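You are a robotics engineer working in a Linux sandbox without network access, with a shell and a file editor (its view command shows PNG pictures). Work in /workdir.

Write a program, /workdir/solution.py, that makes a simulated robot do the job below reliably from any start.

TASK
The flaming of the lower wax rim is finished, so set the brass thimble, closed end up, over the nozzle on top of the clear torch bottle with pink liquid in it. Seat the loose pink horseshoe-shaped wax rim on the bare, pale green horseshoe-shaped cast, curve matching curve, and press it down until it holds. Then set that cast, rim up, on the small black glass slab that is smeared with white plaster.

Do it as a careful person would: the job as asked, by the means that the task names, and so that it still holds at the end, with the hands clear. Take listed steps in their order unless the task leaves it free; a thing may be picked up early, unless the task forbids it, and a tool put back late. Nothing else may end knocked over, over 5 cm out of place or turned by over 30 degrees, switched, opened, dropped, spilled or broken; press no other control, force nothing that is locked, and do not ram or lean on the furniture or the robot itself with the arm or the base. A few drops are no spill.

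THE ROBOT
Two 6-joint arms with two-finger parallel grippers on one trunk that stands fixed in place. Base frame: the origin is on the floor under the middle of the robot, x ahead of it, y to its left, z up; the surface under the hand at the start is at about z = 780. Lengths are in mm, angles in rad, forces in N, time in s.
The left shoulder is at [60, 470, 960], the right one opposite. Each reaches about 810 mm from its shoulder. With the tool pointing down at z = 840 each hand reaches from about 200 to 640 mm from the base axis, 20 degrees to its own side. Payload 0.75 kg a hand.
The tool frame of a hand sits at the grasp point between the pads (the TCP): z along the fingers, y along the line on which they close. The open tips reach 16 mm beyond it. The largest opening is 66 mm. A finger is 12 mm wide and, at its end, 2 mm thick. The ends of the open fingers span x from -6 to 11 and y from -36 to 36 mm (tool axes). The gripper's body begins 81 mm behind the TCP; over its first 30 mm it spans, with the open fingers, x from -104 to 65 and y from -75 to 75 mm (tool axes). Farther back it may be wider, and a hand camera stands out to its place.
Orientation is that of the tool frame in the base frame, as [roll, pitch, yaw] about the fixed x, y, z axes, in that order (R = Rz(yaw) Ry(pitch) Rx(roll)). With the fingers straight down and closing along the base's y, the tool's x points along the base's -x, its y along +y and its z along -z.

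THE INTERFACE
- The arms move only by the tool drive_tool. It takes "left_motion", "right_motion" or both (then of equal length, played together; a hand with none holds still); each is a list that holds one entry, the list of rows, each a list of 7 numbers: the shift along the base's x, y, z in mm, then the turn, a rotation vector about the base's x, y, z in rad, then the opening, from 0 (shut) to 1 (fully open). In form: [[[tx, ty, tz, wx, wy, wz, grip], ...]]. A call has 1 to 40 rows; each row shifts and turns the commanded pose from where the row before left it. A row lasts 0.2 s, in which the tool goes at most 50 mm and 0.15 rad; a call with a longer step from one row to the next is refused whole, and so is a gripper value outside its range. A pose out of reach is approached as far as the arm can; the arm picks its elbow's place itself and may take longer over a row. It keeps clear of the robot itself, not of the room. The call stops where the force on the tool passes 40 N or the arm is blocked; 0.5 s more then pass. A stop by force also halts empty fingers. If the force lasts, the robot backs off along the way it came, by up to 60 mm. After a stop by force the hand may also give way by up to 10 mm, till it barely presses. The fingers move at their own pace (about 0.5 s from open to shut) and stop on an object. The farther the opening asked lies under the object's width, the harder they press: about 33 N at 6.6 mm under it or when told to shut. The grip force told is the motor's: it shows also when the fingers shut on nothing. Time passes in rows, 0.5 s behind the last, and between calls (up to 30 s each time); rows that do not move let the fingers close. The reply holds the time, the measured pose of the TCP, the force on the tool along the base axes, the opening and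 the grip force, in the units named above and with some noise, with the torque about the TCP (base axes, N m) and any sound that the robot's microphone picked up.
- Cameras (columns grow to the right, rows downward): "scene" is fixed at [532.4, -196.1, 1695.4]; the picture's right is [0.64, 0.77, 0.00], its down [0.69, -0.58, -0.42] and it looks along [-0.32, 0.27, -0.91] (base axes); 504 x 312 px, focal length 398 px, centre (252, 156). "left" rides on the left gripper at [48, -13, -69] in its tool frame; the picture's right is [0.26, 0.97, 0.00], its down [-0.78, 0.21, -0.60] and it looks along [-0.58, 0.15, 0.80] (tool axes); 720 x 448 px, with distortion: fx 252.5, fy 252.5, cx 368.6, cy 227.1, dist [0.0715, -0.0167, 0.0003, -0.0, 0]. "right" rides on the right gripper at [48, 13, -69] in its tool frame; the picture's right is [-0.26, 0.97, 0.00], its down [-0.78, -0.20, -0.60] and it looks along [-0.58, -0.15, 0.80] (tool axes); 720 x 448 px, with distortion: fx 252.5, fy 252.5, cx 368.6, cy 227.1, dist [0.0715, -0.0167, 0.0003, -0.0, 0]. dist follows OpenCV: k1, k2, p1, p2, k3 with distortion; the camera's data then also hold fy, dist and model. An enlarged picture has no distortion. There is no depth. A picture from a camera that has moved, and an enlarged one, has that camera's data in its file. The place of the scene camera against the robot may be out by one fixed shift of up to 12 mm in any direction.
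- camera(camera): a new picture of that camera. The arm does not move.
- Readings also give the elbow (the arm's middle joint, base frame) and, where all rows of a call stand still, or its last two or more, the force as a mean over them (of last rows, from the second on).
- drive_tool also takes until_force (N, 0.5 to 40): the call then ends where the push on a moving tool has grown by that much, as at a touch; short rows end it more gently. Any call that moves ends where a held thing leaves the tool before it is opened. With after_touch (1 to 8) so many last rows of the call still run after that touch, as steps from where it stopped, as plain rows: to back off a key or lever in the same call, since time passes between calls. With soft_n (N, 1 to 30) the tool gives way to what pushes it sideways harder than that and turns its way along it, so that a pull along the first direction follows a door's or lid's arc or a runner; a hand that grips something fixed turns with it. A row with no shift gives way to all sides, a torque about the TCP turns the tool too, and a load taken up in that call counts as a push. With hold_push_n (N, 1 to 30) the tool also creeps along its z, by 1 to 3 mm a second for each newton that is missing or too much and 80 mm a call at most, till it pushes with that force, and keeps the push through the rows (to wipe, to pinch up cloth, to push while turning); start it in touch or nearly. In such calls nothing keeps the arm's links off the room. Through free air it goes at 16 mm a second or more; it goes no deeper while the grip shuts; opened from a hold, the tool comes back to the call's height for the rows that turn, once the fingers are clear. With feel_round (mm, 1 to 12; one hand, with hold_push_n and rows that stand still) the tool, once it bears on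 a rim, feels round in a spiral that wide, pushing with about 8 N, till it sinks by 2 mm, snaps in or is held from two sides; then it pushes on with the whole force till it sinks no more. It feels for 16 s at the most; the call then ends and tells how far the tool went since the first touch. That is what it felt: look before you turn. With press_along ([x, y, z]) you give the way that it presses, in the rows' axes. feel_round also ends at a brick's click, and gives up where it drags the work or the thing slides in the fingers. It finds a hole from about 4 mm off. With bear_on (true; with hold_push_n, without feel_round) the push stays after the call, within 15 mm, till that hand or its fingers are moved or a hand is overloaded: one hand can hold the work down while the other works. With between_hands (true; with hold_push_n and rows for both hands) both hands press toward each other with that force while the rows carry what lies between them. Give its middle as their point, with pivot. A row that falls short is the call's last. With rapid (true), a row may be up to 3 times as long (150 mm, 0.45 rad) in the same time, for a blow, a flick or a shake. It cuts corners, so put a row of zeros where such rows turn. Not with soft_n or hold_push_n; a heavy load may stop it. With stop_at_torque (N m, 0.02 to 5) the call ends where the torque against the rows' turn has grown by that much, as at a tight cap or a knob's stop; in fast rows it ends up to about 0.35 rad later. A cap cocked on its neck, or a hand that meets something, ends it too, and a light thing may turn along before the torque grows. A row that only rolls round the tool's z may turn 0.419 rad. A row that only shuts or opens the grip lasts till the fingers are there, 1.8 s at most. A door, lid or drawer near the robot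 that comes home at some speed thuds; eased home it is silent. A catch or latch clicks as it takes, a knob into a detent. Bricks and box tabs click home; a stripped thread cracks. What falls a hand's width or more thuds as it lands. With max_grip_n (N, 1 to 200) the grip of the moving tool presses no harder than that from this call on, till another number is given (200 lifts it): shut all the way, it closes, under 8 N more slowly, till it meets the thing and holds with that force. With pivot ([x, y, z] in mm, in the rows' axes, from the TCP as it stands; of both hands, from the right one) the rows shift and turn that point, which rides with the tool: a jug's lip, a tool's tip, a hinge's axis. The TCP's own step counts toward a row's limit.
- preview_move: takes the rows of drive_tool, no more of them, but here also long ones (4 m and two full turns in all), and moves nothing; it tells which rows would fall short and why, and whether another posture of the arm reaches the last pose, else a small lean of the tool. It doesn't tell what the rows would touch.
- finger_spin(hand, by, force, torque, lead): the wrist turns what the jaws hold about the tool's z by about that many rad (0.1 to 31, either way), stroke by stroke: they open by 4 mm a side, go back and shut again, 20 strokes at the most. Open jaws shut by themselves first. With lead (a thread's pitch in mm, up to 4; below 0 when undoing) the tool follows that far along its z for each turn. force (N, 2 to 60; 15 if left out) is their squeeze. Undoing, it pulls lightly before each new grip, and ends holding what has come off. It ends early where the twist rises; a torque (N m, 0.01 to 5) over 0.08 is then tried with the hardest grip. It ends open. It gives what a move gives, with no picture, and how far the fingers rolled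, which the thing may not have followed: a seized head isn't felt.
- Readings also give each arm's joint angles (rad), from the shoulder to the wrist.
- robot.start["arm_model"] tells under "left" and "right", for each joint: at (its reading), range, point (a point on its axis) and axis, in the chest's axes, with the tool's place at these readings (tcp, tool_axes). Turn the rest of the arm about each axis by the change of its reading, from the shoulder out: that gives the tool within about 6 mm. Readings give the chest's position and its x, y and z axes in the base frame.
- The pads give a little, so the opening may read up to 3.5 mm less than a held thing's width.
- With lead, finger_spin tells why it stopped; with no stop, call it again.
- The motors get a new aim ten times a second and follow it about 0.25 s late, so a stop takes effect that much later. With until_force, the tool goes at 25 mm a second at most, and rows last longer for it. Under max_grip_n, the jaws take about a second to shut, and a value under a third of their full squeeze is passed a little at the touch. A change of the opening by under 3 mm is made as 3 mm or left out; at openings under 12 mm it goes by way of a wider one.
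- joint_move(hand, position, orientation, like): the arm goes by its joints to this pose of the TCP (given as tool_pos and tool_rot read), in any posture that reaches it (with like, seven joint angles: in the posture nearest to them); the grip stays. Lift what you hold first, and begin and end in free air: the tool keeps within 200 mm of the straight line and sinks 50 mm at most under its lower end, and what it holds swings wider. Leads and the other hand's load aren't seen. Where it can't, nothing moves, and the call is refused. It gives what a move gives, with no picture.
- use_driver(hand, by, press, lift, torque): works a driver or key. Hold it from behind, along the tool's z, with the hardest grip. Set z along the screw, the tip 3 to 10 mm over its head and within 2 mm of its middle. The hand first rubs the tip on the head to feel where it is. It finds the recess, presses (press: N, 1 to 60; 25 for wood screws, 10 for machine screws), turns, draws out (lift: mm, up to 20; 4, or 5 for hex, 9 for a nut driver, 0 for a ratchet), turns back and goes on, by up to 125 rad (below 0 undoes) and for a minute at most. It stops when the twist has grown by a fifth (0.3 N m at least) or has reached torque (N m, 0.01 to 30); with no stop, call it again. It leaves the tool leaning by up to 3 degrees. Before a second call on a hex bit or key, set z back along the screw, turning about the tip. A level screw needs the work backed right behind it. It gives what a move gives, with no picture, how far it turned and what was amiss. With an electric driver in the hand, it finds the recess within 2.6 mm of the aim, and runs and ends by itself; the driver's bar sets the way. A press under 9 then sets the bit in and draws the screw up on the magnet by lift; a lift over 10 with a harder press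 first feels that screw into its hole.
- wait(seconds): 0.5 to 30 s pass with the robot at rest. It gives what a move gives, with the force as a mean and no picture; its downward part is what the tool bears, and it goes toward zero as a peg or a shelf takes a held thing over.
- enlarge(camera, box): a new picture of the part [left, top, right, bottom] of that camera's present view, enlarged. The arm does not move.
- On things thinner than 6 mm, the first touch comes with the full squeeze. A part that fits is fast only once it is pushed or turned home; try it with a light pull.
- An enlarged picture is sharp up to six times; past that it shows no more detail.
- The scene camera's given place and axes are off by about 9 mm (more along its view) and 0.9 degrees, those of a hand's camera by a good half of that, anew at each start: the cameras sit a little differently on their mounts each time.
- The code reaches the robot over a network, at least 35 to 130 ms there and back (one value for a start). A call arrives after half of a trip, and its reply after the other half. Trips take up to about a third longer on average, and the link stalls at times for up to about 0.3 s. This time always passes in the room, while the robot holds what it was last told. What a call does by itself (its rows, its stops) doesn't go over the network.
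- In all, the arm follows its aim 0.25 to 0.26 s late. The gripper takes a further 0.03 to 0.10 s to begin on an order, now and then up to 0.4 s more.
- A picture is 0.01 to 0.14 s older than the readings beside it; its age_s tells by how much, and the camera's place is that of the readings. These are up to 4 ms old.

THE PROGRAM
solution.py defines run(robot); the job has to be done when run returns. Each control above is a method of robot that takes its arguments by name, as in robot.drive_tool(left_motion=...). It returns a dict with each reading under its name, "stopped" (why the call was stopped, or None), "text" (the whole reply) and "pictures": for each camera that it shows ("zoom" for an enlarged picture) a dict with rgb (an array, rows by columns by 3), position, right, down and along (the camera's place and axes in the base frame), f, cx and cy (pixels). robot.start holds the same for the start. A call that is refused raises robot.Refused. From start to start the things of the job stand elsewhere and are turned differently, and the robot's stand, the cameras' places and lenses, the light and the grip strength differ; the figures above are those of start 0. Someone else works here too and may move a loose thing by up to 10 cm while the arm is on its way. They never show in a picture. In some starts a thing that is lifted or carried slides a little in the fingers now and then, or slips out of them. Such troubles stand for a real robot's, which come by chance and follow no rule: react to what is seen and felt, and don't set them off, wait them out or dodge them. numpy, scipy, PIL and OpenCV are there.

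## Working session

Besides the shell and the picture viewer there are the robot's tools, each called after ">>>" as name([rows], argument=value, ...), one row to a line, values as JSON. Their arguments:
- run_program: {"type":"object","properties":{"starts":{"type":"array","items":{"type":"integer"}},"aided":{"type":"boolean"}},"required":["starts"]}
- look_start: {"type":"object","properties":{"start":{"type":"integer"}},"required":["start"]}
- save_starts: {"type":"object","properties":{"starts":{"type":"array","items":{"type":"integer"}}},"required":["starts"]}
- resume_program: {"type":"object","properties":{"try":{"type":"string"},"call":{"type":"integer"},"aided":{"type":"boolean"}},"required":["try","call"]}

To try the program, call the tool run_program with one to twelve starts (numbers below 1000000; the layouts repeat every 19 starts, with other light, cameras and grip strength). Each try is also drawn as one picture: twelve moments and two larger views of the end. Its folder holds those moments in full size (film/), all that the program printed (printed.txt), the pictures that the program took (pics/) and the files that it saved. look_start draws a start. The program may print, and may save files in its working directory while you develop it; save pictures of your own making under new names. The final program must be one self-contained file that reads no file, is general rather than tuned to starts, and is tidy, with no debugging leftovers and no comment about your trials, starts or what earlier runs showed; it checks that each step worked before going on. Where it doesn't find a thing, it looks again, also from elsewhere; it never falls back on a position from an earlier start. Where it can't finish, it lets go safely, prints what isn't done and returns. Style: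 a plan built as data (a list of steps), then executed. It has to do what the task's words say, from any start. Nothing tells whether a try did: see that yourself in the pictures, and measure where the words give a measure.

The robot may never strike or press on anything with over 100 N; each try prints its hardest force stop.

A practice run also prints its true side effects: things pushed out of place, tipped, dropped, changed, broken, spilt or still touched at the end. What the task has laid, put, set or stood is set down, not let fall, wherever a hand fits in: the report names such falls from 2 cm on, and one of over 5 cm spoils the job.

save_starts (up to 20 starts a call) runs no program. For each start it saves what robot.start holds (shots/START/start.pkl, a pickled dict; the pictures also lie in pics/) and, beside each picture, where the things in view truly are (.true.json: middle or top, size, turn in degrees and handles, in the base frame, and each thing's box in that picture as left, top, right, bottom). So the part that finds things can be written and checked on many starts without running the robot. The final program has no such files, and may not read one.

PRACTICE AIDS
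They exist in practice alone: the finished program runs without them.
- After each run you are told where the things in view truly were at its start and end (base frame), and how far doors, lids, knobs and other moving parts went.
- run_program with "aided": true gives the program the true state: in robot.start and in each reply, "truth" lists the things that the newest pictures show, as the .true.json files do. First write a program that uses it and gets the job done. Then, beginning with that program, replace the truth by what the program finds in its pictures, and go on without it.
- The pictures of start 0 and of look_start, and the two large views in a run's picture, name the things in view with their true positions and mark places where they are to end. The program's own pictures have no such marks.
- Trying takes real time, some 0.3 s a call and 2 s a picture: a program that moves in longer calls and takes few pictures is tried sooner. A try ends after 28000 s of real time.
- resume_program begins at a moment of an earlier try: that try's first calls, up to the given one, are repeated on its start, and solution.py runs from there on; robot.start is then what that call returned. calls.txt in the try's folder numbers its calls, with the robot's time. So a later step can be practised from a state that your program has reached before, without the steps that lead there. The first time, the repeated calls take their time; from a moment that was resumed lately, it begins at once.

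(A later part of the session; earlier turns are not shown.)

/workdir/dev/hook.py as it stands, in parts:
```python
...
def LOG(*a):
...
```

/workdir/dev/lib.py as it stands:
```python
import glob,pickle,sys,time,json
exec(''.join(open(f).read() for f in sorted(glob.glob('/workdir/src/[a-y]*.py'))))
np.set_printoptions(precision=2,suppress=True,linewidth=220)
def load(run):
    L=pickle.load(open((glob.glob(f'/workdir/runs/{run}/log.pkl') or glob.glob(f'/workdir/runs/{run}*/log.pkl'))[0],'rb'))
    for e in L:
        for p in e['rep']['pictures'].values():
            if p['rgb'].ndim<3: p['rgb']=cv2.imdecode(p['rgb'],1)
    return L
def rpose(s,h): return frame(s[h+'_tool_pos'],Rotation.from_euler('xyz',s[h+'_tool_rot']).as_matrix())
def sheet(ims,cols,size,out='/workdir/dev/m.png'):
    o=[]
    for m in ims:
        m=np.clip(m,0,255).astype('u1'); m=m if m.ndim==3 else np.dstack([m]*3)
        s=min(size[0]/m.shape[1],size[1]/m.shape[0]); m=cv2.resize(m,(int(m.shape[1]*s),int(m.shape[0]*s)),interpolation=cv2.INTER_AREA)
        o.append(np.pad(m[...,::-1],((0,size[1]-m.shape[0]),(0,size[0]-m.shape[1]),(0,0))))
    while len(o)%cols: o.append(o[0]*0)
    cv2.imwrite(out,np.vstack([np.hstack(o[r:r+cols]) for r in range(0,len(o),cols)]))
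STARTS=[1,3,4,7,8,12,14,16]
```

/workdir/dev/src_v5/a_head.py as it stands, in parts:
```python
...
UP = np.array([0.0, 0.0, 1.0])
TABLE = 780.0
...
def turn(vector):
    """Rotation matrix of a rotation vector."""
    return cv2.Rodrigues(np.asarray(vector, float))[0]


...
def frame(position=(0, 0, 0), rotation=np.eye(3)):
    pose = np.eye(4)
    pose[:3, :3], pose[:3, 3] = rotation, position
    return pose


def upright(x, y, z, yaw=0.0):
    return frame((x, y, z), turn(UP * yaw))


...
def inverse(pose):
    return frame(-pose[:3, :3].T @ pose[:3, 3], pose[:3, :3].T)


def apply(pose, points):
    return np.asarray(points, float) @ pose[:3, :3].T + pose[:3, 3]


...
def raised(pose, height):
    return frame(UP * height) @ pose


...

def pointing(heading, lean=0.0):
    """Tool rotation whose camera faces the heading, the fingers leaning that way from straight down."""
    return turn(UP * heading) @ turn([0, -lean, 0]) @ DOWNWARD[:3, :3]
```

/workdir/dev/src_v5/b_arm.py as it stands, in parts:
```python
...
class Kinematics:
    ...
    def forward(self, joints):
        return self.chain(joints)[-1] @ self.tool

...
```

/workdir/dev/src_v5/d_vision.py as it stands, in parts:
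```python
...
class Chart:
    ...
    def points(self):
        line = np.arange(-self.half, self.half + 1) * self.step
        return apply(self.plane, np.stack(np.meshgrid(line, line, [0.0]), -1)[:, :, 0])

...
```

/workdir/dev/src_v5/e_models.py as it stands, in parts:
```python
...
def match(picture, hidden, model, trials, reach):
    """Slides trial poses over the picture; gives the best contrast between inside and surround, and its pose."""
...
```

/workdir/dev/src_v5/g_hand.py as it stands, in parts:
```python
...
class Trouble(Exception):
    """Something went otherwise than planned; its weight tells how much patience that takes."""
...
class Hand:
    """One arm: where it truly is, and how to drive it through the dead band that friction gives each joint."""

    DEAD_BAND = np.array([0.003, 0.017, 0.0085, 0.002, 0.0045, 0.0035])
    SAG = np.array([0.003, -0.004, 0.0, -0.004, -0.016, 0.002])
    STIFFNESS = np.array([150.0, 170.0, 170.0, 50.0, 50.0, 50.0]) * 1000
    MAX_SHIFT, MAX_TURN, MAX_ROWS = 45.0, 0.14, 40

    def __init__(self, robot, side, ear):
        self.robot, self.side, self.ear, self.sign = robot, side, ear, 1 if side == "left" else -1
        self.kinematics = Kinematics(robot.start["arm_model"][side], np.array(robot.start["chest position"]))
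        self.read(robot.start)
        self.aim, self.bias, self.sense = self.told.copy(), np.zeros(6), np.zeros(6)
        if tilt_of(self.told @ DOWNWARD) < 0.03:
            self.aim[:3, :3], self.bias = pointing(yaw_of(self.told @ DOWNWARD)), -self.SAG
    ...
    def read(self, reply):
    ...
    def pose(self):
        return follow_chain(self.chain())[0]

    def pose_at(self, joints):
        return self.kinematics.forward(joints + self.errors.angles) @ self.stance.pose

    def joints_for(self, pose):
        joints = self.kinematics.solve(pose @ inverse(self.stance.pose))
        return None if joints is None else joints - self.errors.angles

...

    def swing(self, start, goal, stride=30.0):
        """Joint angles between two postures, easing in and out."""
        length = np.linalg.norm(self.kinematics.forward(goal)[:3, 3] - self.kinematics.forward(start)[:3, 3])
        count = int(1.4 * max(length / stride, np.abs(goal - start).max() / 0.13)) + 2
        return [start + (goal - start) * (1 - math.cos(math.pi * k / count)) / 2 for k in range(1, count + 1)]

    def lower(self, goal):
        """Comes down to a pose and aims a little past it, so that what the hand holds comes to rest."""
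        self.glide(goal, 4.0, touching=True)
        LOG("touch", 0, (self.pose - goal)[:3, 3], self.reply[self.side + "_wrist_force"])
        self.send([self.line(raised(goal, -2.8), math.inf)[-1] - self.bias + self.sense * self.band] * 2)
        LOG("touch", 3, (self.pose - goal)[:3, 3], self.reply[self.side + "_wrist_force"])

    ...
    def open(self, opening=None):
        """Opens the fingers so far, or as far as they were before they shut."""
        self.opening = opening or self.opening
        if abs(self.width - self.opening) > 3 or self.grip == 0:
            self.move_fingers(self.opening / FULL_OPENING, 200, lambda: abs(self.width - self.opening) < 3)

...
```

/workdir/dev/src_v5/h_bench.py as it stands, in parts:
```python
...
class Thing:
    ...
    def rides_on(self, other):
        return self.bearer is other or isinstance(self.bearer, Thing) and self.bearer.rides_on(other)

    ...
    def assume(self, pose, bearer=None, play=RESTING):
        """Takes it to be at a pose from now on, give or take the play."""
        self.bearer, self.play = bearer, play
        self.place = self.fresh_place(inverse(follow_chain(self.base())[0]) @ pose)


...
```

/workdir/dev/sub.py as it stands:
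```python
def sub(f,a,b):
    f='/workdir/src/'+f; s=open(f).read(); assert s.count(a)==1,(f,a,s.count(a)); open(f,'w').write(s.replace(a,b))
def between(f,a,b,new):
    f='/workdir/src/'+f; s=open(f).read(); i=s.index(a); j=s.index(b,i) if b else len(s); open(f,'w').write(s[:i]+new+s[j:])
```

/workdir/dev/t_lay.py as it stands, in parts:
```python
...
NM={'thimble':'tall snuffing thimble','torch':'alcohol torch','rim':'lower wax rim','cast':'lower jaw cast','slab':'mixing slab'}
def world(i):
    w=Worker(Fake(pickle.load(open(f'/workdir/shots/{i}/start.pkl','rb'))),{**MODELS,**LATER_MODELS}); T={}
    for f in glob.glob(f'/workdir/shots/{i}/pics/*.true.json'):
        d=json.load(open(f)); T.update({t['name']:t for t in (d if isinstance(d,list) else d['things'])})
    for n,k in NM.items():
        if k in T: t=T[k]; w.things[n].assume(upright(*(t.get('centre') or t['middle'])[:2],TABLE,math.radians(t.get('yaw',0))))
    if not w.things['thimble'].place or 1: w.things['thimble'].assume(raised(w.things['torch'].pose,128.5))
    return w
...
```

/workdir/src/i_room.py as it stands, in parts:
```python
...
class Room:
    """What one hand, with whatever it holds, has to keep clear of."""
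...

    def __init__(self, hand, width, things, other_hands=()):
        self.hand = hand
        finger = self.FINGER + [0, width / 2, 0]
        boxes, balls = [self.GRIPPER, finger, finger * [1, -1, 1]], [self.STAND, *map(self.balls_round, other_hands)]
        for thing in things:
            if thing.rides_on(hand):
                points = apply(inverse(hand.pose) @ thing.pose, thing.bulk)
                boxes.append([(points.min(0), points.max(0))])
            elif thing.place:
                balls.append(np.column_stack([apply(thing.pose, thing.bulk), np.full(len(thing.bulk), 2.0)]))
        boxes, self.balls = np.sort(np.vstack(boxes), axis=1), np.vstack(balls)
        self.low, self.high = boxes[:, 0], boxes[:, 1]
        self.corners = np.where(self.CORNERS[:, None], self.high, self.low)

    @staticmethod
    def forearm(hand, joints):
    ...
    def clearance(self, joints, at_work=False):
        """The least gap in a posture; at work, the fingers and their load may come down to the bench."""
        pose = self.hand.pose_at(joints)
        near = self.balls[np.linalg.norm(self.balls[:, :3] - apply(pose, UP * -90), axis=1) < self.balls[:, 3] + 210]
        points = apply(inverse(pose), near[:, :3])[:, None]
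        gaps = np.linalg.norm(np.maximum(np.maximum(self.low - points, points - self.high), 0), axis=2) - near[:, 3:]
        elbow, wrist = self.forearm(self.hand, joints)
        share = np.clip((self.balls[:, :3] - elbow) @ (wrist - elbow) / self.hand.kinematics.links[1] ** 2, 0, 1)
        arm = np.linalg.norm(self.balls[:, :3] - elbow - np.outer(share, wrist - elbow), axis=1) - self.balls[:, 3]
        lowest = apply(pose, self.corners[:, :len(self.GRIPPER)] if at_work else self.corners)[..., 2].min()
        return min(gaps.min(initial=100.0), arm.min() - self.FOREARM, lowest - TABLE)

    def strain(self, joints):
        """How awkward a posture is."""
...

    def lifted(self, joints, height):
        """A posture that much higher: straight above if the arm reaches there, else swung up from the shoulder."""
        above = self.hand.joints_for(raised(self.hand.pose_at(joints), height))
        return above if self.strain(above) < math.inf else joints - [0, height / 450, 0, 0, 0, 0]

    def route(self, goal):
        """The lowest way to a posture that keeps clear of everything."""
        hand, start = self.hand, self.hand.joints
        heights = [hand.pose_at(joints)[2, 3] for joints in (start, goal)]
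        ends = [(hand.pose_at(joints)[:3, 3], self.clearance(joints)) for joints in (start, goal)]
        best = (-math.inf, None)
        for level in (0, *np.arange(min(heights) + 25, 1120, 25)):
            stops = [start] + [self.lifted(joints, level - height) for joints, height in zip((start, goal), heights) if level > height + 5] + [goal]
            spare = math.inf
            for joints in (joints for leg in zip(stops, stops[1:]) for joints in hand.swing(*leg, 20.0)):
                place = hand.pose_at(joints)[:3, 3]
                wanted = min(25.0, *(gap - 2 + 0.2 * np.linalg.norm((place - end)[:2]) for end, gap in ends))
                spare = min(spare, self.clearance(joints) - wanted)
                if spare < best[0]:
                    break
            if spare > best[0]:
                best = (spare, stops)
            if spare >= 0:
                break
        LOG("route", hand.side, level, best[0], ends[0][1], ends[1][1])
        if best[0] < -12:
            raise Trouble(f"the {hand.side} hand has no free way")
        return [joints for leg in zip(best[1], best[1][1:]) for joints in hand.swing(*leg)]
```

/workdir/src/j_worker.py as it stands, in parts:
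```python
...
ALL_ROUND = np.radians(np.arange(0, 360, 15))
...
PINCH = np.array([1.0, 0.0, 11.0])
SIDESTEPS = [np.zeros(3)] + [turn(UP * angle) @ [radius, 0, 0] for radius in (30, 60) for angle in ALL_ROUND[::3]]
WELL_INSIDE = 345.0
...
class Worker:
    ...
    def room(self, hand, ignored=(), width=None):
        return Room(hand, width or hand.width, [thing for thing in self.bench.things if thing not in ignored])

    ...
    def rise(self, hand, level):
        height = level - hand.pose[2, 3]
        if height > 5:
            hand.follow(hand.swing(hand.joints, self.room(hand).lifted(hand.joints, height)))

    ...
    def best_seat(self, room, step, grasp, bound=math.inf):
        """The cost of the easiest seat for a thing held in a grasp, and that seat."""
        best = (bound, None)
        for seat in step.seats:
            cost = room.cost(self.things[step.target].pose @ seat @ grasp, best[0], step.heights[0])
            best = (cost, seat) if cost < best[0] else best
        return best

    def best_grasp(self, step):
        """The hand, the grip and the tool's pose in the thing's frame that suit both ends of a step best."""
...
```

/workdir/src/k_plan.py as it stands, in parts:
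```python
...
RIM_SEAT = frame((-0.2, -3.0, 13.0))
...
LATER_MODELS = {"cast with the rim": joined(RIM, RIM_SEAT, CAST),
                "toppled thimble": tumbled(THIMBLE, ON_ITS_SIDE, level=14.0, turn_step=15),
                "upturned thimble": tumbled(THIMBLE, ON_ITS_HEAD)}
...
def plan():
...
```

View /workdir/runs/034_start126/film.png

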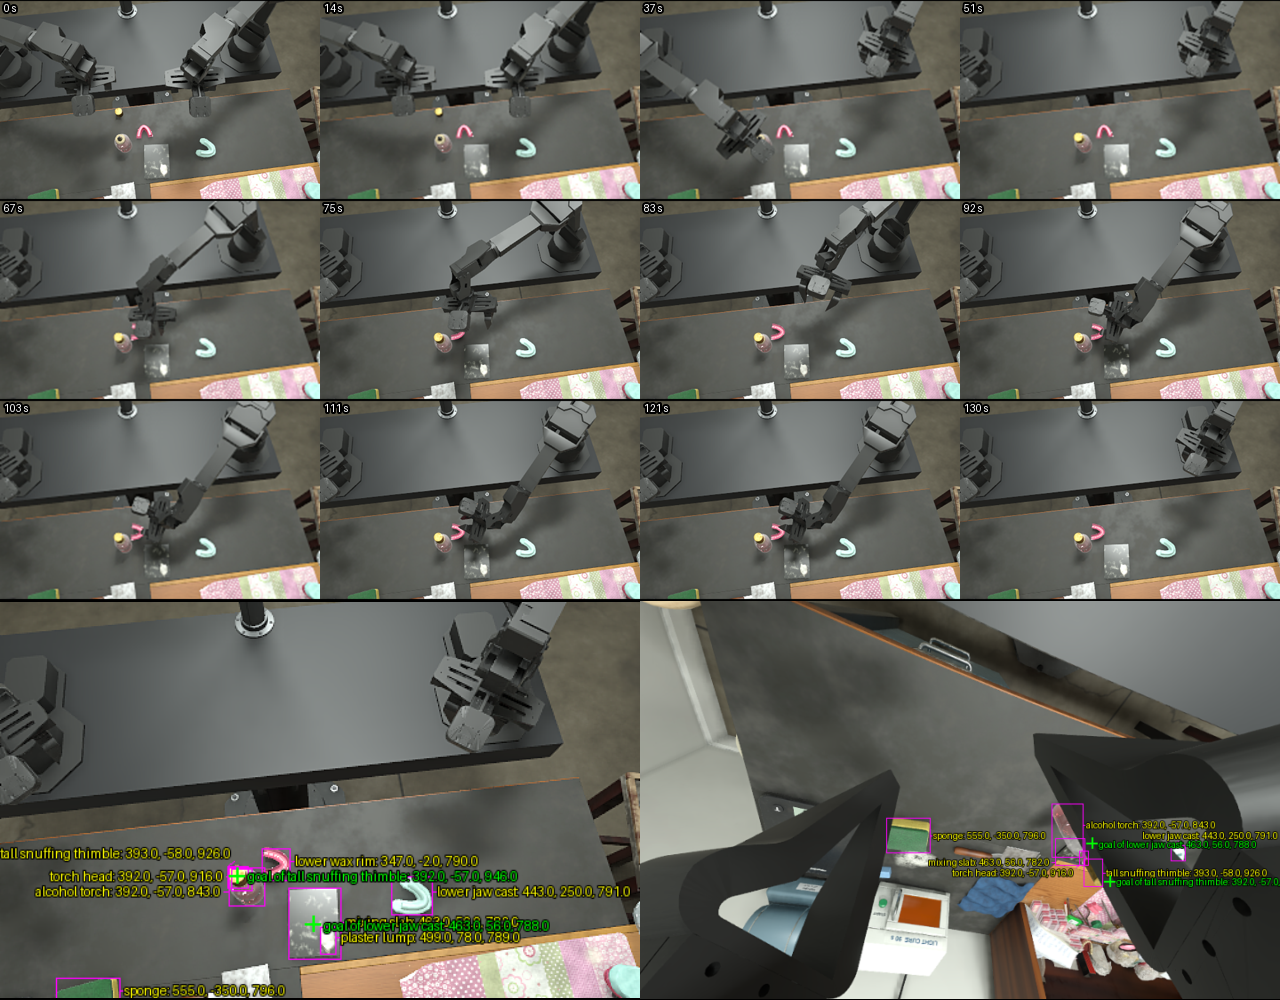

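```bash
cd /workdir; cat > dev/carry.py <<'EOF'
import sys,glob,re
for d in sorted(sum([glob.glob(f'/workdir/runs/{r}_*') for r in sys.argv[1:]],[])):
    L=open(d+'/dev.txt').read().split('\n'); o=[]; held=None
    for i,l in enumerate(L):
        m=re.match(r'\[\d+\] view (\w+)',l)
        if m and m[1] in('slab','bench') or m and m[1]=='cast' and 'with' not in l:
            r=[x for x in L[i:i+8] if '] route' in x]
            if r: o.append(m[1]+':'+r[-1].split()[3].split('.')[0])
        if 'STOP' in l: o.append('STOP'+l[l.rfind('['):])
    print(d.split('/')[-1],int(d.split('start')[-1])%19,*o)
EOF
python3 dev/carry.py 024 025 026 028 034; cat src/h_bench.py
```

```text
024_start0 0 cast:851 slab:891
024_start12 12 cast:924 slab:868
024_start16 16 cast:0 slab:868
024_start18 18 STOP[351.1  29.1 835.6] cast:855 slab:870
024_start2 2 STOP[445.8  25.7 995.3]
024_start21 2 cast:875 cast:0 STOP[324.5 255.5 818.1] bench:858 cast:877 slab:870
024_start23 4 cast:0 slab:893
024_start25 6 cast:875 STOP[362.  163.1 827.3] cast:868 slab:867
024_start26 7 STOP[385.9  66.1 820.1] cast:881 slab:872
024_start27 8 cast:874 slab:867
024_start5 5 cast:852 slab:0 STOP[404.1 137.9 857.3] slab:868
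024_start7 7 bench:0 cast:879 slab:869
025_start0 0 cast:0 slab:868
025_start12 12 cast:924 slab:868
025_start16 16 cast:0 slab:868
025_start18 18 STOP[357.7  29.4 818.4] cast:880 slab:868
025_start2 2 cast:850 slab:870
025_start21 2 cast:849 slab:868 STOP[328.9 260.1 867.3] slab:869
025_start25 6 cast:873 slab:868
025_start26 7 bench:851 cast:879 slab:869
025_start28 9 cast:845 slab:867
025_start5 5 cast:850 slab:0 STOP[449.9  79.4 847.3] slab:0
026_start0 0 bench:880 bench:873
026_start22 3 bench:0 bench:0
026_start29 10 bench:903 bench:876
026_start3 3 bench:855 bench:876
028_start114 0 cast:847 slab:891
028_start115 1 cast:877 slab:866
028_start116 2 cast:850 slab:867
028_start117 3
028_start118 4 cast:0 slab:893
028_start119 5 cast:849 slab:0
028_start120 6 cast:874 slab:869
028_start121 7 bench:850 cast:878 slab:866
028_start122 8 cast:875 slab:870
028_start123 9 cast:849 slab:867 STOP[336.3 261.  861.9] slab:866
028_start124 10 cast:850 slab:869
028_start125 11 cast:874 slab:868
034_start126 12 cast:925 STOP[384.9  66.4 907.2]
034_start127 13 cast:0 slab:868
034_start131 17 cast:874 slab:892
034_start134 1 cast:877 slab:868
034_start136 3 cast:903 slab:868
034_start140 7 bench:852 cast:883 slab:868
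034_start145 12 cast:926 slab:867
034_start146 13 cast:0 slab:867
034_start155 3 cast:904 slab:868
034_start159 7 bench:857 cast:0 slab:867
034_start164 12 cast:925 slab:869
034_start174 3 cast:878 slab:867


# ------------------------------------------------------------------ keeping track of the bench

class Thing:
    """Something with a model, which lies on the bench or rides on a hand or on another thing."""

    def __init__(self, name, model):
        self.name, self.model, self.bulk = name, model, bulk(model)
        self.bearer, self.place, self.play, self.hints = None, None, RESTING, []

    def base(self):
        return self.bearer.chain() if self.bearer else []

    def chain(self):
        return self.base() + [self.place]

    @property
    def pose(self):
        return follow_chain(self.chain())[0]

    def rides_on(self, other):
        return self.bearer is other or isinstance(self.bearer, Thing) and self.bearer.rides_on(other)

    def fresh_place(self, relative):
        """A place on its bearer that is as yet unconfirmed; in a hand, it is the fingers that limit the play."""
        return Unknown(relative, self.play, inverse(relative) if isinstance(self.bearer, Hand) else np.eye(4))

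    def assume(self, pose, bearer=None, play=RESTING):
        """Takes it to be at a pose from now on, give or take the play."""
        self.bearer, self.play = bearer, play
        self.place = self.fresh_place(inverse(follow_chain(self.base())[0]) @ pose)


class Camera:
    """One of the robot's cameras, fixed in the room or riding on a hand."""

    def __init__(self, robot, name, hand=None):
        self.robot, self.name, self.hand = robot, name, hand
        data = robot.start["pictures"][name]
        self.lens, told = Picture(data), told_place(data)
        self.mount = Unknown(inverse(hand.told) @ told, MOUNT) if hand else Unknown(told, SCENE_MOUNT)
        self.fingers = Unknown(DOWNWARD, FINGER_FIT)
        bench = Chart(inverse(told) @ frame((380, 0, TABLE)), 400, 8).points()[:, 35:66].reshape(-1, 3)
        pixels = self.lens.project(bench)
        pixels = pixels[self.lens.shows(pixels, self.blocked(self.lens, 8.0))]
        self.grey = np.exp([np.median(sample(colour, pixels[None])) for colour in self.lens.colours])

    def chain(self):
        return (self.hand.chain() if self.hand else []) + [self.mount]

    def blocked(self, picture, margin):
        """Mask of the pixels that the fingers hide, with a margin in mm."""
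        mask = picture.blank()
        if self.hand:
            fingers(self.hand.width).parts[0].solid.cover(picture, inverse(self.mount.pose) @ self.fingers.pose, mask)
        return grown(mask, margin * picture.focal[0] / 100)

    def shot(self, data):
        if self.hand:
            self.hand.new_stance()
        return Shot(self, self.chain(), Picture(data, self.grey))

    def wide(self):
        return self.shot(self.robot.camera(camera=self.name)["pictures"][self.name])

    def close_up(self, things, margin):
        """An enlarged picture of some things with a margin in mm; a wide one if they are out of view."""
        points = np.vstack([apply(relation(self.chain(), thing.chain())[0], thing.bulk) for thing in things])
        pixels, margin = self.lens.project(points), margin * self.lens.focal[0] / max(np.median(points[:, 2]), 50.0)
        low, high = np.maximum(pixels.min(0) - margin, 0), np.minimum(pixels.max(0) + margin, self.lens.size)
        if (high - low).min() < 16:
            return self.wide()
        return self.shot(self.robot.enlarge(camera=self.name, box=[int(v) for v in (*low, *high)])["pictures"]["zoom"])


Shot = namedtuple("Shot", "camera chain picture")
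Find = namedtuple("Find", "merit contrast place fit")


def grown(mask, pixels):
    return cv2.dilate(mask, np.ones((2 * int(pixels) + 3,) * 2, np.uint8))


def on_bench(points, margin):
    return np.abs(points[..., 0] - 410) < 230 - margin


def distance(pose, thing):
    """How far the middle of a thing is from the camera in whose frame its pose is given."""
    return np.linalg.norm(apply(pose, UP * thing.model.level))


class Bench:
    """Finds the things in pictures and keeps their places up to date."""

    FAIR, GOOD, SURE = 0.45, 0.68, 0.85

    def __init__(self, things):
        self.things, self.survey = things, Survey()

    def calibrate(self, shot):
        """Finds how a hand's camera sits from the fingers in its picture."""
        camera, model = shot.camera, fingers(shot.camera.hand.width)
        guess, spread = self.survey.expect([camera.mount], [camera.fingers])
        trials = [frame(UP * depth) @ guess for depth in (0, -3, 3, -6, 6, -9, 9, -12, 12, -16, 16)]
        _, pose = match(shot.picture, shot.picture.blank(), model, trials, 18.0)
        fit = trace(shot.picture, shot.picture.blank(), model, pose, guess, spread)
        LOG('fingers', camera.name, fit.agreement, fit.length, self.survey.surprise([camera.mount], [camera.fingers], fit))
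        if fit.agreement > 0.5:
            self.survey.add([camera.mount], [camera.fingers], fit)
        return fit.agreement > 0.5

    @staticmethod
    def hidden(camera, eye, picture, thing, poses):
        """Mask of what hides a thing: the fingers and what stands higher, or level with it and nearer.

        The poses of the things are in the frame of the camera, whose own pose is the eye.
        """
        mask = picture.blank()
        for other, pose in poses.items():
            higher = eye[2, :3] @ (pose - poses[thing])[:3, 3]
            if pose[2, 3] > 0 and (higher > 3 or higher > -3 and distance(pose, other) < distance(poses[thing], thing)):
                for part in other.model.parts:
                    part.solid.cover(picture, pose, mask)
        return grown(mask, picture.focal[0] / 150) | camera.blocked(picture, 1.2)

    def in_view(self, camera, tool, thing):
        """The length of a thing's outline that a hand's camera would see from a tool pose."""
        eyes = [pose @ camera.mount.pose for pose in (tool, camera.hand.pose)]
        poses = {other: inverse(eyes[other.rides_on(camera.hand)]) @ other.pose for other in self.things if other.place}
        mask = self.hidden(camera, eyes[0], camera.lens, thing, poses)
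        return sum(part.solid.outline(camera.lens, poses[thing], mask)[2].sum() for part in thing.model.parts)

    def examine(self, shot, thing, place, turns=(), reach=0.0):
        """Fits a thing at a place, or within reach of it in the best of some turns."""
        guess, spread = self.survey.expect(shot.chain, thing.base() + [place])
        if guess[2, 3] < 20 or inverse(guess)[2, 3] < thing.model.level + 10:
            return Find(0.0, 0.0, place, None)
        poses = {other: relation(shot.chain, other.chain())[0] for other in self.things if other.place}
        eye, contrast, pose = follow_chain(shot.chain)[0], 0.0, guess
        hidden = self.hidden(shot.camera, eye, shot.picture, thing, {**poses, thing: guess})
        if reach:
            contrast, pose = match(shot.picture, hidden, thing.model, [guess @ frame(rotation=turn(by)) for by in turns], reach)
        if reach and thing.bearer is None:
            found = eye @ pose
            place = thing.fresh_place(upright(*found[:2, 3], place.guess[2, 3], yaw_of(found)))
            guess, spread = self.survey.expect(shot.chain, [place])
        fit = trace(shot.picture, hidden, thing.model, pose, guess, spread)
        LOG('examine', shot, hidden, thing, fit, contrast)
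        return Find(fit.agreement * min(fit.length / 45, 1.0), contrast, place, fit)

    def spot(self, shot, thing, reach=15.0, least=FAIR, may_have_moved=True):
        """Looks for a thing about where it was, and takes a good find into the survey."""
        place = thing.fresh_place(thing.place.pose)
        find = self.examine(shot, thing, place)
        if find.merit < self.SURE:
            axis = thing.place.pose[1, :3] if isinstance(thing.bearer, Hand) else UP * bool(thing.model.turn_step)
            turns = np.outer((0, -0.1, 0.1, -0.2, 0.2, -0.32, 0.32) if axis.any() else (0,), axis)
            find = max(find, self.examine(shot, thing, place, turns, reach), key=lambda each: each.merit)
        if find.merit < least:
            LOG('reject', thing, shot, find)
            return False
        surprise = self.survey.surprise(shot.chain, thing.chain(), find.fit)
        if surprise > 5:
            if not may_have_moved or find.merit < self.GOOD:
                LOG('reject', thing, shot, find)
                return False
            thing.place = find.place
        self.survey.add(shot.chain, thing.chain(), find.fit)
        LOG('accept', thing, shot, find, surprise)
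        return True

    def scan(self, shot, thing, hints):
        """How well a picture shows a thing at the likeliest places on the bench, and at some hinted ones."""
        eye, model = follow_chain(shot.chain)[0], thing.model
        turns = [UP * math.radians(angle) for angle in range(0, 360, model.turn_step or 360)]
        plane = inverse(eye) @ frame((400, 0, TABLE + min(model.level, 40)))
        places = patches(shot.picture, shot.camera.blocked(shot.picture, 1.2), model, plane,
                         lambda points: on_bench(apply(eye, points), 0.0), 4)
        poses = [upright(x, y, TABLE) for x, y, _ in apply(eye, places)] + [*thing.hints, *hints]
        finds = [self.examine(shot, thing, thing.fresh_place(pose), turns, 55.0 if model is SLAB else 25.0) for pose in poses]
        return [find for find in finds if on_bench(find.place.pose[:3, 3], 25.0)]

    def forget(self, thing):
        """Gives up the place of a thing and of what rides on it or on a hand, but for a hint where to look again."""
        lost = {other: other.pose for other in self.things if other.place and (other is thing or other.rides_on(thing))}
        for other, pose in lost.items():
            other.hints = [upright(*pose[:2, 3], TABLE)]
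            other.bearer, other.place, other.play = None, None, FALLEN if other.bearer else other.play

    def search(self, shots, things, hints):
        """Looks all over some pictures for any of the things; a find counts once an enlarged picture bears it out."""
        finds = [(min(find.contrast, 0.6) * find.merit ** 2, find, shot, thing)
                 for thing in things for shot in shots for find in self.scan(shot, thing, hints)]
        for score, find, shot, thing in sorted(finds, key=lambda entry: -entry[0])[:3 * len(things)]:
            thing.place = find.place
            LOG("candidate", thing.name, shot.camera.name, score, find.merit, find.place.pose[:2, 3])
            if score > 0.13 and self.spot(shot.camera.close_up([thing], 20.0), thing, least=self.GOOD):
                for other in shots:
                    if other is not shot:
                        self.spot(other, thing, 45.0, may_have_moved=False)
                return True
            thing.place = None
        return False
```

```bash
cd /workdir; cp -r src dev/src_v6; python3 - <<'EOF'
import sys; sys.path.insert(0,'dev')
from sub import *
between('i_room.py','    def __init__(self, hand, width, things, other_hands=()):','    @staticmethod\n    def forearm','''    def __init__(self, hand, width, things, other_hands=()):
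        self.hand = hand
        finger = self.FINGER + [0, width / 2, 0]
        boxes, balls = [self.GRIPPER, finger, finger * [1, -1, 1]], [self.STAND, *map(self.balls_round, other_hands)]
        self.body, *tips = [np.where(self.CORNERS[:, None], part[:, 1], part[:, 0]).reshape(-1, 3) for part in boxes]
        for thing in things:
            if thing.rides_on(hand):
                tips.append(apply(inverse(hand.pose) @ thing.pose, thing.bulk))
                boxes.append([(tips[-1].min(0), tips[-1].max(0))])
            elif thing.place:
                balls.append(np.column_stack([apply(thing.pose, thing.bulk), np.full(len(thing.bulk), 2.0)]))
        self.low, self.high = np.sort(np.vstack(boxes), axis=1).swapaxes(0, 1)
        self.balls, self.all_over = np.vstack(balls), np.vstack([self.body, *tips])

''')
sub('i_room.py','''apply(pose, self.corners[:, :len(self.GRIPPER)] if at_work else self.corners)[..., 2].min()''','''apply(pose, self.body if at_work else self.all_over)[:, 2].min()''')
between('i_room.py','    def lifted(self, joints, height):',None,'''    def shifted(self, joints, shift):
        """The posture after a shift if the arm reaches there, else one swung up as high from the shoulder."""
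        there = self.hand.joints_for(frame(shift) @ self.hand.pose_at(joints))
        return there if self.strain(there) < math.inf else joints - [0, shift[2] / 450, 0, 0, 0, 0]

    def route(self, goal):
        """The lowest way to a posture that keeps clear of everything; a laden hand may step aside to stay low."""
        hand, start = self.hand, self.hand.joints
        ends = [(hand.pose_at(joints)[:3, 3], self.clearance(joints)) for joints in (start, goal)]
        heights, best = np.array([place[2] for place, _ in ends]), (-math.inf, None)
        levels = (0, *np.arange(heights.min() + 20, 1120, 20))
        for level, sidestep in itertools.product(levels, [np.zeros(3)] + (ring(70) if hand.grip == 0 else [])):
            shifts = np.outer(np.maximum(level - heights, 0), UP) + [sidestep, np.zeros(3)]
            between = [self.shifted(joints, shift) for joints, shift in zip((start, goal), shifts) if np.linalg.norm(shift) > 5]
            stops, spare = [start, *between, goal], math.inf
            for joints in (joints for leg in zip(stops, stops[1:]) for joints in hand.swing(*leg, 20.0)):
                place = hand.pose_at(joints)[:3, 3]
                wanted = min(25.0, *(gap - 2 + 0.2 * np.linalg.norm((place - end)[:2]) for end, gap in ends))
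                spare = min(spare, self.clearance(joints) - wanted)
                if spare < best[0]:
                    break
            if spare > best[0]:
                best = (spare, stops)
            if spare >= 0:
                break
        LOG("route", hand.side, level, best[0], ends[0][1], ends[1][1], sidestep)
        if best[0] < -12:
            raise Trouble(f"the {hand.side} hand has no free way")
        return [joints for leg in zip(best[1], best[1][1:]) for joints in hand.swing(*leg)]
''')
sub('j_worker.py','self.room(hand).lifted(hand.joints, height)','self.room(hand).shifted(hand.joints, UP * height)')
sub('j_worker.py','''SIDESTEPS = [np.zeros(3)] + [turn(UP * angle) @ [radius, 0, 0] for radius in (30, 60) for angle in ALL_ROUND[::3]]''','''SIDESTEPS = [np.zeros(3)] + ring(30) + ring(60)''')
sub('a_head.py','''def pointing(heading''','''def ring(radius):
    """Level shifts of one length in eight directions."""
    return [turn(UP * k * math.pi / 4) @ [radius, 0, 0] for k in range(8)]


def pointing(heading''')
EOF
cat > dev/t_route.py <<'EOF'
from t_lay import *
logs=[]; lib.LOG=lambda *a: logs.append(a)
for i in range(19):
    w=world(i); o=[]
    for h in w.hands: h.joints=h.joints_for(frame((230, 330 * h.sign, 1050), pointing(-0.6 * h.sign)))
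    for k,st in enumerate(plan()):
        if k==0:
            T={}
            for f in glob.glob(f'/workdir/shots/{i}/pics/*.true.json'):
                d=json.load(open(f)); T.update({t['name']:t for t in (d if isinstance(d,list) else d['things'])})
            t=T.get(NM['thimble'])
            if not t: continue
            w.things['thimble'].assume(upright(*(t.get('centre') or t['middle'])[:2],TABLE))
        if st.thing in LATER_MODELS: w.things['cast with the rim'].assume(w.things['cast'].pose); w.things['cast'].place=w.things['rim'].place=None
        h,g,gr=w.best_grasp(st); t=w.things[st.thing]
        if h is None: o.append('aside'); continue
        keep=h.joints; h.joints=h.joints_for(t.pose@gr); t.assume(t.pose,h); h.joints=h.joints_for(raised(h.pose,20)); h.grip=0; h.width=g.width
        _,seat=w.best_seat(w.room(h,[w.things[st.target]]),st,gr)
        t0=time.time(); path=Room(h,h.width,w.bench.things,[x for x in w.hands if x is not h]).route(h.joints_for(raised(w.things[st.target].pose@seat@gr,st.heights[0]+12)))
        l=[x for x in logs if x[0]=='route'][-1]; o.append(f'{l[2]:4.0f} top {max(h.pose_at(j)[2,3] for j in path):.0f} sp {l[3]:3.0f} g {l[4]:2.0f} {l[5]:2.0f} {l[6][:2].round()} {time.time()-t0:.1f}s')
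        h.joints=keep; h.grip=1; h.width=66; t.assume(w.things[st.target].pose@seat)
    print(i,' | '.join(o))
EOF
export OMP_NUM_THREADS=1; cd dev; python3 t_route.py
```

```text
[[102, 78], [-78, -102]]
0  966 top 985 sp   2 g 20 20 [-49. -49.] 1.2s |  866 top 867 sp   2 g 20 15 [0. 0.] 0.2s |  879 top 881 sp   2 g 20 13 [0. 0.] 0.2s
1  965 top 1024 sp   1 g 20 15 [ -0. -70.] 0.9s |  866 top 869 sp   2 g 20 20 [0. 0.] 0.4s |  859 top 870 sp   1 g 20 19 [ 0. 70.] 0.1s
2  986 top 1045 sp   1 g 20 23 [0. 0.] 1.0s |  847 top 864 sp   1 g 20 23 [70.  0.] 0.1s |  879 top 891 sp   2 g 20 19 [0. 0.] 0.2s
3  966 top 985 sp   1 g 20 20 [-49. -49.] 1.2s |  848 top 855 sp   0 g 20  0 [-49. -49.] 0.1s |  859 top 860 sp   0 g 20 19 [0. 0.] 0.1s
4  946 top 985 sp   0 g 20 19 [-49. -49.] 0.7s |  866 top 870 sp   2 g 20 15 [0. 0.] 0.2s |  879 top 879 sp   0 g 20 13 [49. 49.] 0.4s
5  986 top 986 sp   0 g 20 19 [-70.   0.] 1.1s |  847 top 862 sp   0 g 20 22 [70.  0.] 0.1s |  860 top 869 sp   1 g 20 25 [0. 0.] 0.0s
6  986 top 1020 sp   1 g 20 21 [0. 0.] 1.2s |  867 top 868 sp   2 g 20 22 [0. 0.] 0.3s |  859 top 862 sp   1 g 20 18 [-49.  49.] 0.1s
7  946 top 985 sp   1 g 20 23 [-70.   0.] 0.7s | aside |  879 top 888 sp   2 g 20 19 [0. 0.] 0.2s
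8  925 top 984 sp   2 g 20 16 [-49. -49.] 0.4s |  866 top 866 sp   2 g 20  9 [0. 0.] 0.3s |  880 top 880 sp   2 g 20 19 [0. 0.] 0.2s
9  966 top 986 sp   0 g 20 25 [-70.   0.] 0.8s |  847 top 861 sp   1 g 20 22 [70.  0.] 0.1s |  859 top 860 sp   0 g 20  6 [ 0. 70.] 0.1s
10  966 top 987 sp   0 g 20 25 [ 0. 70.] 0.8s |  847 top 858 sp   0 g 20 22 [0. 0.] 0.1s |  880 top 888 sp   2 g 20 25 [0. 0.] 0.2s
11  966 top 985 sp   1 g 20 19 [-70.   0.] 0.8s |  866 top 866 sp   2 g 20 15 [0. 0.] 0.2s |  859 top 861 sp   0 g 20 19 [0. 0.] 0.0s
12  966 top 986 sp   0 g 20 25 [-70.   0.] 0.8s |  907 top 907 sp   0 g 16 -1 [0. 0.] 0.7s |  859 top 861 sp   1 g 20 19 [-70.   0.] 0.1s
13  966 top 985 sp   1 g 20 22 [-70.   0.] 0.8s |  848 top 855 sp   1 g 20  4 [-70.   0.] 0.1s |  879 top 879 sp   2 g 20 19 [0. 0.] 0.2s
14  966 top 1017 sp   1 g 20 17 [70.  0.] 0.7s |  866 top 871 sp   2 g 20 15 [0. 0.] 0.2s |  859 top 866 sp   0 g 20 17 [-49.  49.] 0.1s
15  986 top 1007 sp   0 g 20 22 [49. 49.] 1.0s |  866 top 866 sp   2 g 20 12 [0. 0.] 0.2s |  860 top 870 sp   2 g 20 19 [-49.  49.] 0.1s
16  986 top 986 sp   2 g 20 20 [-70.   0.] 1.0s |  866 top 870 sp   2 g 20  9 [0. 0.] 0.2s |  859 top 861 sp   1 g 20 19 [0. 0.] 0.0s
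17  946 top 985 sp   1 g 20 22 [-70.   0.] 0.7s |  866 top 869 sp   2 g 20 15 [0. 0.] 0.2s |  879 top 882 sp   2 g 20 13 [70.  0.] 0.3s
18 1006 top 1006 sp   2 g 20 19 [0. 0.] 1.0s |  867 top 872 sp   2 g 20 23 [0. 0.] 0.2s |  859 top 868 sp   2 g 20 19 [ 0. 70.] 0.1s
```

```bash
cd /workdir; python3 - <<'EOF'
import sys; sys.path.insert(0,'dev')
from sub import *
sub('i_room.py','''                tips.append(apply(inverse(hand.pose) @ thing.pose, thing.bulk))
                boxes.append([(tips[-1].min(0), tips[-1].max(0))])
''','''                points = apply(inverse(hand.pose) @ thing.pose, thing.bulk)
                tips.append(points)
                boxes.append([(part.min(0), part.max(0)) for part in np.array_split(points[np.argsort(points[:, 0])], 5)])
''')
sub('i_room.py','''        levels = (0, *np.arange(heights.min() + 20, 1120, 20))
        for level, sidestep in itertools.product(levels, [np.zeros(3)] + (ring(70) if hand.grip == 0 else [])):
''','''        ways = itertools.product(np.arange(heights.min(), 1120, 20), [np.zeros(3)] + (ring(70) if hand.grip == 0 else []))
        for level, sidestep in sorted(ways, key=lambda way: max(way[0], heights.max()) + 0.5 * np.linalg.norm(way[1])):
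''')
EOF
export OMP_NUM_THREADS=1; cd dev; python3 t_route.py
```

```text
[[102, 78], [-78, -102]]
0 1006 top 1006 sp   2 g 20 24 [0. 0.] 0.2s |  866 top 867 sp   2 g 20 22 [0. 0.] 0.1s |  879 top 881 sp   2 g 20 24 [0. 0.] 0.0s
1 1005 top 1005 sp   2 g 20 24 [0. 0.] 0.2s |  866 top 869 sp   2 g 20 23 [0. 0.] 0.1s |  879 top 886 sp   2 g 20 26 [0. 0.] 0.1s
2  946 top 987 sp   1 g 20 25 [0. 0.] 0.1s |  847 top 859 sp   1 g 20 24 [0. 0.] 0.0s |  879 top 891 sp   2 g 20 26 [0. 0.] 0.0s
3 1006 top 1006 sp   2 g 20 25 [0. 0.] 0.2s |  868 top 868 sp   2 g 20 17 [0. 0.] 0.1s |  859 top 860 sp   2 g 20 24 [0. 0.] 0.0s
4 1006 top 1006 sp   2 g 20 24 [0. 0.] 0.2s |  866 top 870 sp   2 g 20 22 [0. 0.] 0.0s |  879 top 879 sp   2 g 20 23 [0. 0.] 0.1s
5 1006 top 1006 sp   2 g 20 25 [0. 0.] 0.2s |  847 top 858 sp   0 g 20 24 [0. 0.] 0.0s |  860 top 869 sp   1 g 20 27 [0. 0.] 0.0s
6  986 top 1020 sp   1 g 20 24 [0. 0.] 0.2s |  867 top 868 sp   2 g 20 24 [0. 0.] 0.1s |  859 top 859 sp   2 g 20 27 [0. 0.] 0.0s
7  966 top 985 sp   1 g 20 25 [0. 0.] 0.1s | aside |  879 top 888 sp   2 g 20 26 [0. 0.] 0.0s
8  965 top 985 sp   0 g 20 24 [-70.   0.] 0.6s |  866 top 866 sp   2 g 20 22 [0. 0.] 0.1s |  860 top 860 sp   3 g 20 28 [0. 0.] 0.0s
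9  986 top 987 sp   1 g 20 26 [0. 0.] 0.1s |  867 top 873 sp   2 g 20 24 [0. 0.] 0.0s |  879 top 879 sp   2 g 20 23 [0. 0.] 0.0s
10  986 top 988 sp   1 g 20 26 [0. 0.] 0.2s |  867 top 874 sp   2 g 20 24 [0. 0.] 0.0s |  880 top 888 sp   2 g 20 26 [0. 0.] 0.0s
11 1006 top 1006 sp   2 g 20 24 [0. 0.] 0.2s |  866 top 866 sp   2 g 20 22 [0. 0.] 0.1s |  859 top 861 sp   3 g 20 28 [0. 0.] 0.0s
12  986 top 987 sp   1 g 20 26 [0. 0.] 0.2s |  907 top 907 sp   0 g 16 16 [0. 0.] 0.4s |  879 top 879 sp   2 g 20 26 [0. 0.] 0.0s
13  986 top 986 sp   0 g 20 25 [0. 0.] 0.2s |  868 top 868 sp   2 g 20 20 [0. 0.] 0.0s |  879 top 879 sp   2 g 20 26 [0. 0.] 0.0s
14  986 top 993 sp   0 g 20 25 [0. 0.] 0.1s |  866 top 871 sp   2 g 20 22 [0. 0.] 0.0s |  859 top 861 sp   1 g 20 25 [0. 0.] 0.0s
15 1006 top 1006 sp   2 g 20 25 [0. 0.] 0.2s |  866 top 866 sp   2 g 20 22 [0. 0.] 0.1s |  860 top 864 sp   2 g 20 26 [0. 0.] 0.0s
16 1006 top 1006 sp   2 g 20 24 [0. 0.] 0.2s |  866 top 870 sp   2 g 20 22 [0. 0.] 0.0s |  859 top 861 sp   2 g 20 26 [0. 0.] 0.0s
17  986 top 990 sp   1 g 20 25 [0. 0.] 0.1s |  866 top 869 sp   2 g 20 22 [0. 0.] 0.0s |  879 top 879 sp   2 g 20 23 [0. 0.] 0.1s
18 1006 top 1006 sp   2 g 20 25 [0. 0.] 0.2s |  867 top 872 sp   2 g 20 24 [0. 0.] 0.1s |  859 top 864 sp   2 g 20 26 [0. 0.] 0.0s
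```

```bash
cd /workdir/dev; export OMP_NUM_THREADS=1; cat > t_r12.py <<'EOF'
from t_lay import *
w=world(12)
for h in w.hands: h.joints=h.joints_for(frame((230, 330 * h.sign, 1050), pointing(-0.6 * h.sign)))
st=plan()[1]; h,g,gr=w.best_grasp(st); t=w.things['rim']
h.joints=h.joints_for(t.pose@gr); t.assume(t.pose,h); h.joints=h.joints_for(raised(h.pose,20)); h.grip=0; h.width=g.width
r=Room(h,h.width,w.bench.things,[x for x in w.hands if x is not h]); goal=h.joints_for(raised(w.things['cast'].pose@RIM_SEAT@gr,34)); print(h.joints,goal)
for lv in (850,870):
  for s in [np.zeros(3)]+ring(70)[:3]:
    stops=[h.joints,r.shifted(h.joints,s+UP*(lv-h.pose[2,3])),r.shifted(goal,UP*(lv-h.pose_at(goal)[2,3])),goal]
    print(lv,s.round(),*[f'{r.clearance(j):.0f}@{h.pose_at(j)[2,3]:.0f}' for leg in zip(stops,stops[1:]) for j in h.swing(*leg,20.)][::2])
EOF
python3 t_r12.py
```

```text
[[102, 78], [-78, -102]]
[ 1.23  0.68  1.52 -0.89  0.9   1.79] [ 0.24  0.57  1.62  0.72  1.25 -2.16]
850 [0. 0. 0.] 16@833 16@850 17@849 18@847 21@843 26@838 18@832 9@826 2@820 -4@814 -7@810 -10@806 -10@805 -11@805 -10@808 -6@812 -2@817 -2@824 -2@830 0@837 4@842 8@846 11@849 12@850 16@854
850 [70.  0.  0.] 14@828 -1@835 -2@845 -2@850 -2@849 -2@846 -1@842 7@837 6@830 -2@824 -2@817 -6@811 -10@807 -11@804 -12@804 -11@806 -8@809 -3@815 -2@821 -2@828 -2@835 3@841 8@846 11@849 12@850 16@854
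850 [49. 49.  0.] 16@828 19@836 28@846 31@850 30@849 27@847 21@843 15@839 5@833 10@827 2@820 -4@814 -8@809 -10@806 -11@804 -12@805 -10@807 -6@812 -2@818 -2@825 -2@832 -2@838 5@844 9@848 11@850 14@852
850 [ 0. 70.  0.] 18@828 30@837 39@846 43@850 42@849 39@847 35@844 28@840 21@835 13@830 5@824 -1@818 -5@813 -8@809 -9@806 -10@805 -10@807 -8@810 -5@814 -2@820 -2@826 -2@833 1@839 6@844 10@848 11@850 14@852
870 [0. 0. 0.] 16@831 16@855 19@870 20@869 21@867 26@863 31@858 34@851 28@845 18@839 15@833 12@828 10@825 9@824 9@825 6@829 6@833 8@839 10@846 12@853 19@859 26@864 29@868 31@870 28@866 16@854
870 [70.  0.  0.] 14@829 1@843 -2@861 -2@870 -2@869 -2@866 -0@862 11@856 23@849 13@842 8@836 13@830 10@826 0@824 -2@824 -2@826 -2@831 -2@837 -1@844 8@851 18@858 25@864 29@868 31@870 28@866 16@854
870 [49. 49.  0.] 16@829 21@844 30@862 36@870 37@869 41@867 40@863 33@858 24@852 26@845 21@839 15@833 4@828 -1@825 -2@824 -2@825 -2@828 1@834 6@840 6@847 12@854 22@861 27@866 30@869 31@870 20@858
870 [ 0. 70.  0.] 18@829 36@845 56@863 63@870 62@869 59@867 54@864 47@860 40@854 31@848 24@842 18@836 13@831 4@828 -2@825 -2@825 -2@827 -2@831 -1@836 7@842 12@849 15@856 22@861 28@866 31@869 31@870 20@858
```

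```bash
cd /workdir; python3 - <<'EOF'
import sys,shutil; sys.path.insert(0,'dev')
from sub import *
old=open('dev/src_v6/i_room.py').read()
between('i_room.py','    def shifted(self, joints, shift):',None,old[old.index('    def lifted(self, joints, height):'):])
sub('i_room.py','np.arange(min(heights) + 25, 1120, 25)','np.arange(min(heights) + 20, 1120, 20)')
shutil.copy('dev/src_v6/a_head.py','src/a_head.py'); shutil.copy('dev/src_v6/j_worker.py','src/j_worker.py')
between('g_hand.py','    def swing(self, start, goal, stride=30.0):','    def lower(self, goal):','''    def swing(self, start, goal, stride=30.0):
        """Joint angles between two postures, easing in and out; the shoulder keeps the tool from dipping or arching."""
        first, last = (self.kinematics.forward(joints)[:3, 3] for joints in (start, goal))
        count = int(1.4 * max(np.linalg.norm(last - first) / stride, np.abs(goal - start).max() / 0.13)) + 2
        path = []
        for share in (1 - np.cos(np.linspace(0, math.pi, count + 1)[1:])) / 2:
            joints = start + (goal - start) * share
            dip = first + (last - first) * share - self.kinematics.forward(joints)[:3, 3]
            path.append(joints + dip[2] * self.LIFT)
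        return path

''')
sub('g_hand.py','''    MAX_SHIFT, MAX_TURN''','''    LIFT = np.array([0, -1 / 450, 0, 0, 0, 0])
    MAX_SHIFT, MAX_TURN''')
sub('i_room.py','joints - [0, height / 450, 0, 0, 0, 0]','joints + height * self.hand.LIFT')
EOF
export OMP_NUM_THREADS=1; cd dev; sed -i 's/ {l\[6\]\[:2\].round()}//' t_route.py; python3 t_route.py
```

```text
[[102, 78], [-78, -102]]
0  966 top 985 sp   0 g 20 24 0.2s |  866 top 867 sp   2 g 20 22 0.1s |  879 top 879 sp   2 g 20 24 0.1s
1 1005 top 1005 sp   2 g 20 24 0.2s |  866 top 867 sp   2 g 20 23 0.1s |  879 top 880 sp   2 g 20 26 0.1s
2  986 top 1045 sp   2 g 20 25 0.2s |  867 top 867 sp   2 g 20 24 0.1s |  879 top 880 sp   2 g 20 26 0.0s
3  986 top 987 sp   0 g 20 25 0.2s |  868 top 868 sp   2 g 20 17 0.1s |  859 top 859 sp   2 g 20 24 0.0s
4  986 top 986 sp   1 g 20 24 0.2s |  866 top 867 sp   2 g 20 22 0.1s |  879 top 881 sp   2 g 20 23 0.1s
5  986 top 987 sp   0 g 20 25 0.2s |  867 top 868 sp   2 g 20 24 0.0s |  880 top 881 sp   2 g 20 27 0.0s
6  986 top 1020 sp   2 g 20 24 0.2s |  867 top 867 sp   2 g 20 24 0.1s |  859 top 859 sp   2 g 20 27 0.0s
7  986 top 986 sp   1 g 20 25 0.1s | aside |  879 top 880 sp   2 g 20 26 0.0s
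8 1105 top 984 sp  -3 g 20 24 0.2s |  866 top 867 sp   2 g 20 22 0.1s |  860 top 860 sp   3 g 20 28 0.0s
9  986 top 986 sp   1 g 20 26 0.2s |  867 top 867 sp   2 g 20 24 0.1s |  879 top 880 sp   2 g 20 23 0.1s
10  986 top 986 sp   1 g 20 26 0.2s |  867 top 867 sp   2 g 20 24 0.1s |  880 top 880 sp   2 g 20 26 0.0s
11  986 top 986 sp   1 g 20 24 0.2s |  866 top 867 sp   2 g 20 22 0.1s |  859 top 859 sp   3 g 20 28 0.0s
12  986 top 986 sp   1 g 20 26 0.2s |  867 top 869 sp   1 g 16 16 0.1s |  879 top 879 sp   2 g 20 26 0.0s
13  986 top 986 sp   0 g 20 25 0.2s |  868 top 869 sp   2 g 20 20 0.0s |  879 top 880 sp   2 g 20 26 0.0s
14 1006 top 1071 sp   2 g 20 25 0.2s |  866 top 867 sp   2 g 20 22 0.1s |  859 top 859 sp   1 g 20 25 0.0s
15  986 top 986 sp   0 g 20 25 0.2s |  866 top 866 sp   2 g 20 22 0.1s |  880 top 880 sp   2 g 20 26 0.0s
16  986 top 986 sp   1 g 20 24 0.2s |  866 top 866 sp   2 g 20 22 0.0s |  859 top 860 sp   2 g 20 26 0.0s
17 1006 top 1006 sp   2 g 20 25 0.2s |  866 top 866 sp   2 g 20 22 0.0s |  879 top 882 sp   2 g 20 23 0.1s
18 1006 top 1006 sp   2 g 20 25 0.2s |  867 top 867 sp   2 g 20 24 0.1s |  859 top 860 sp   2 g 20 26 0.0s
```

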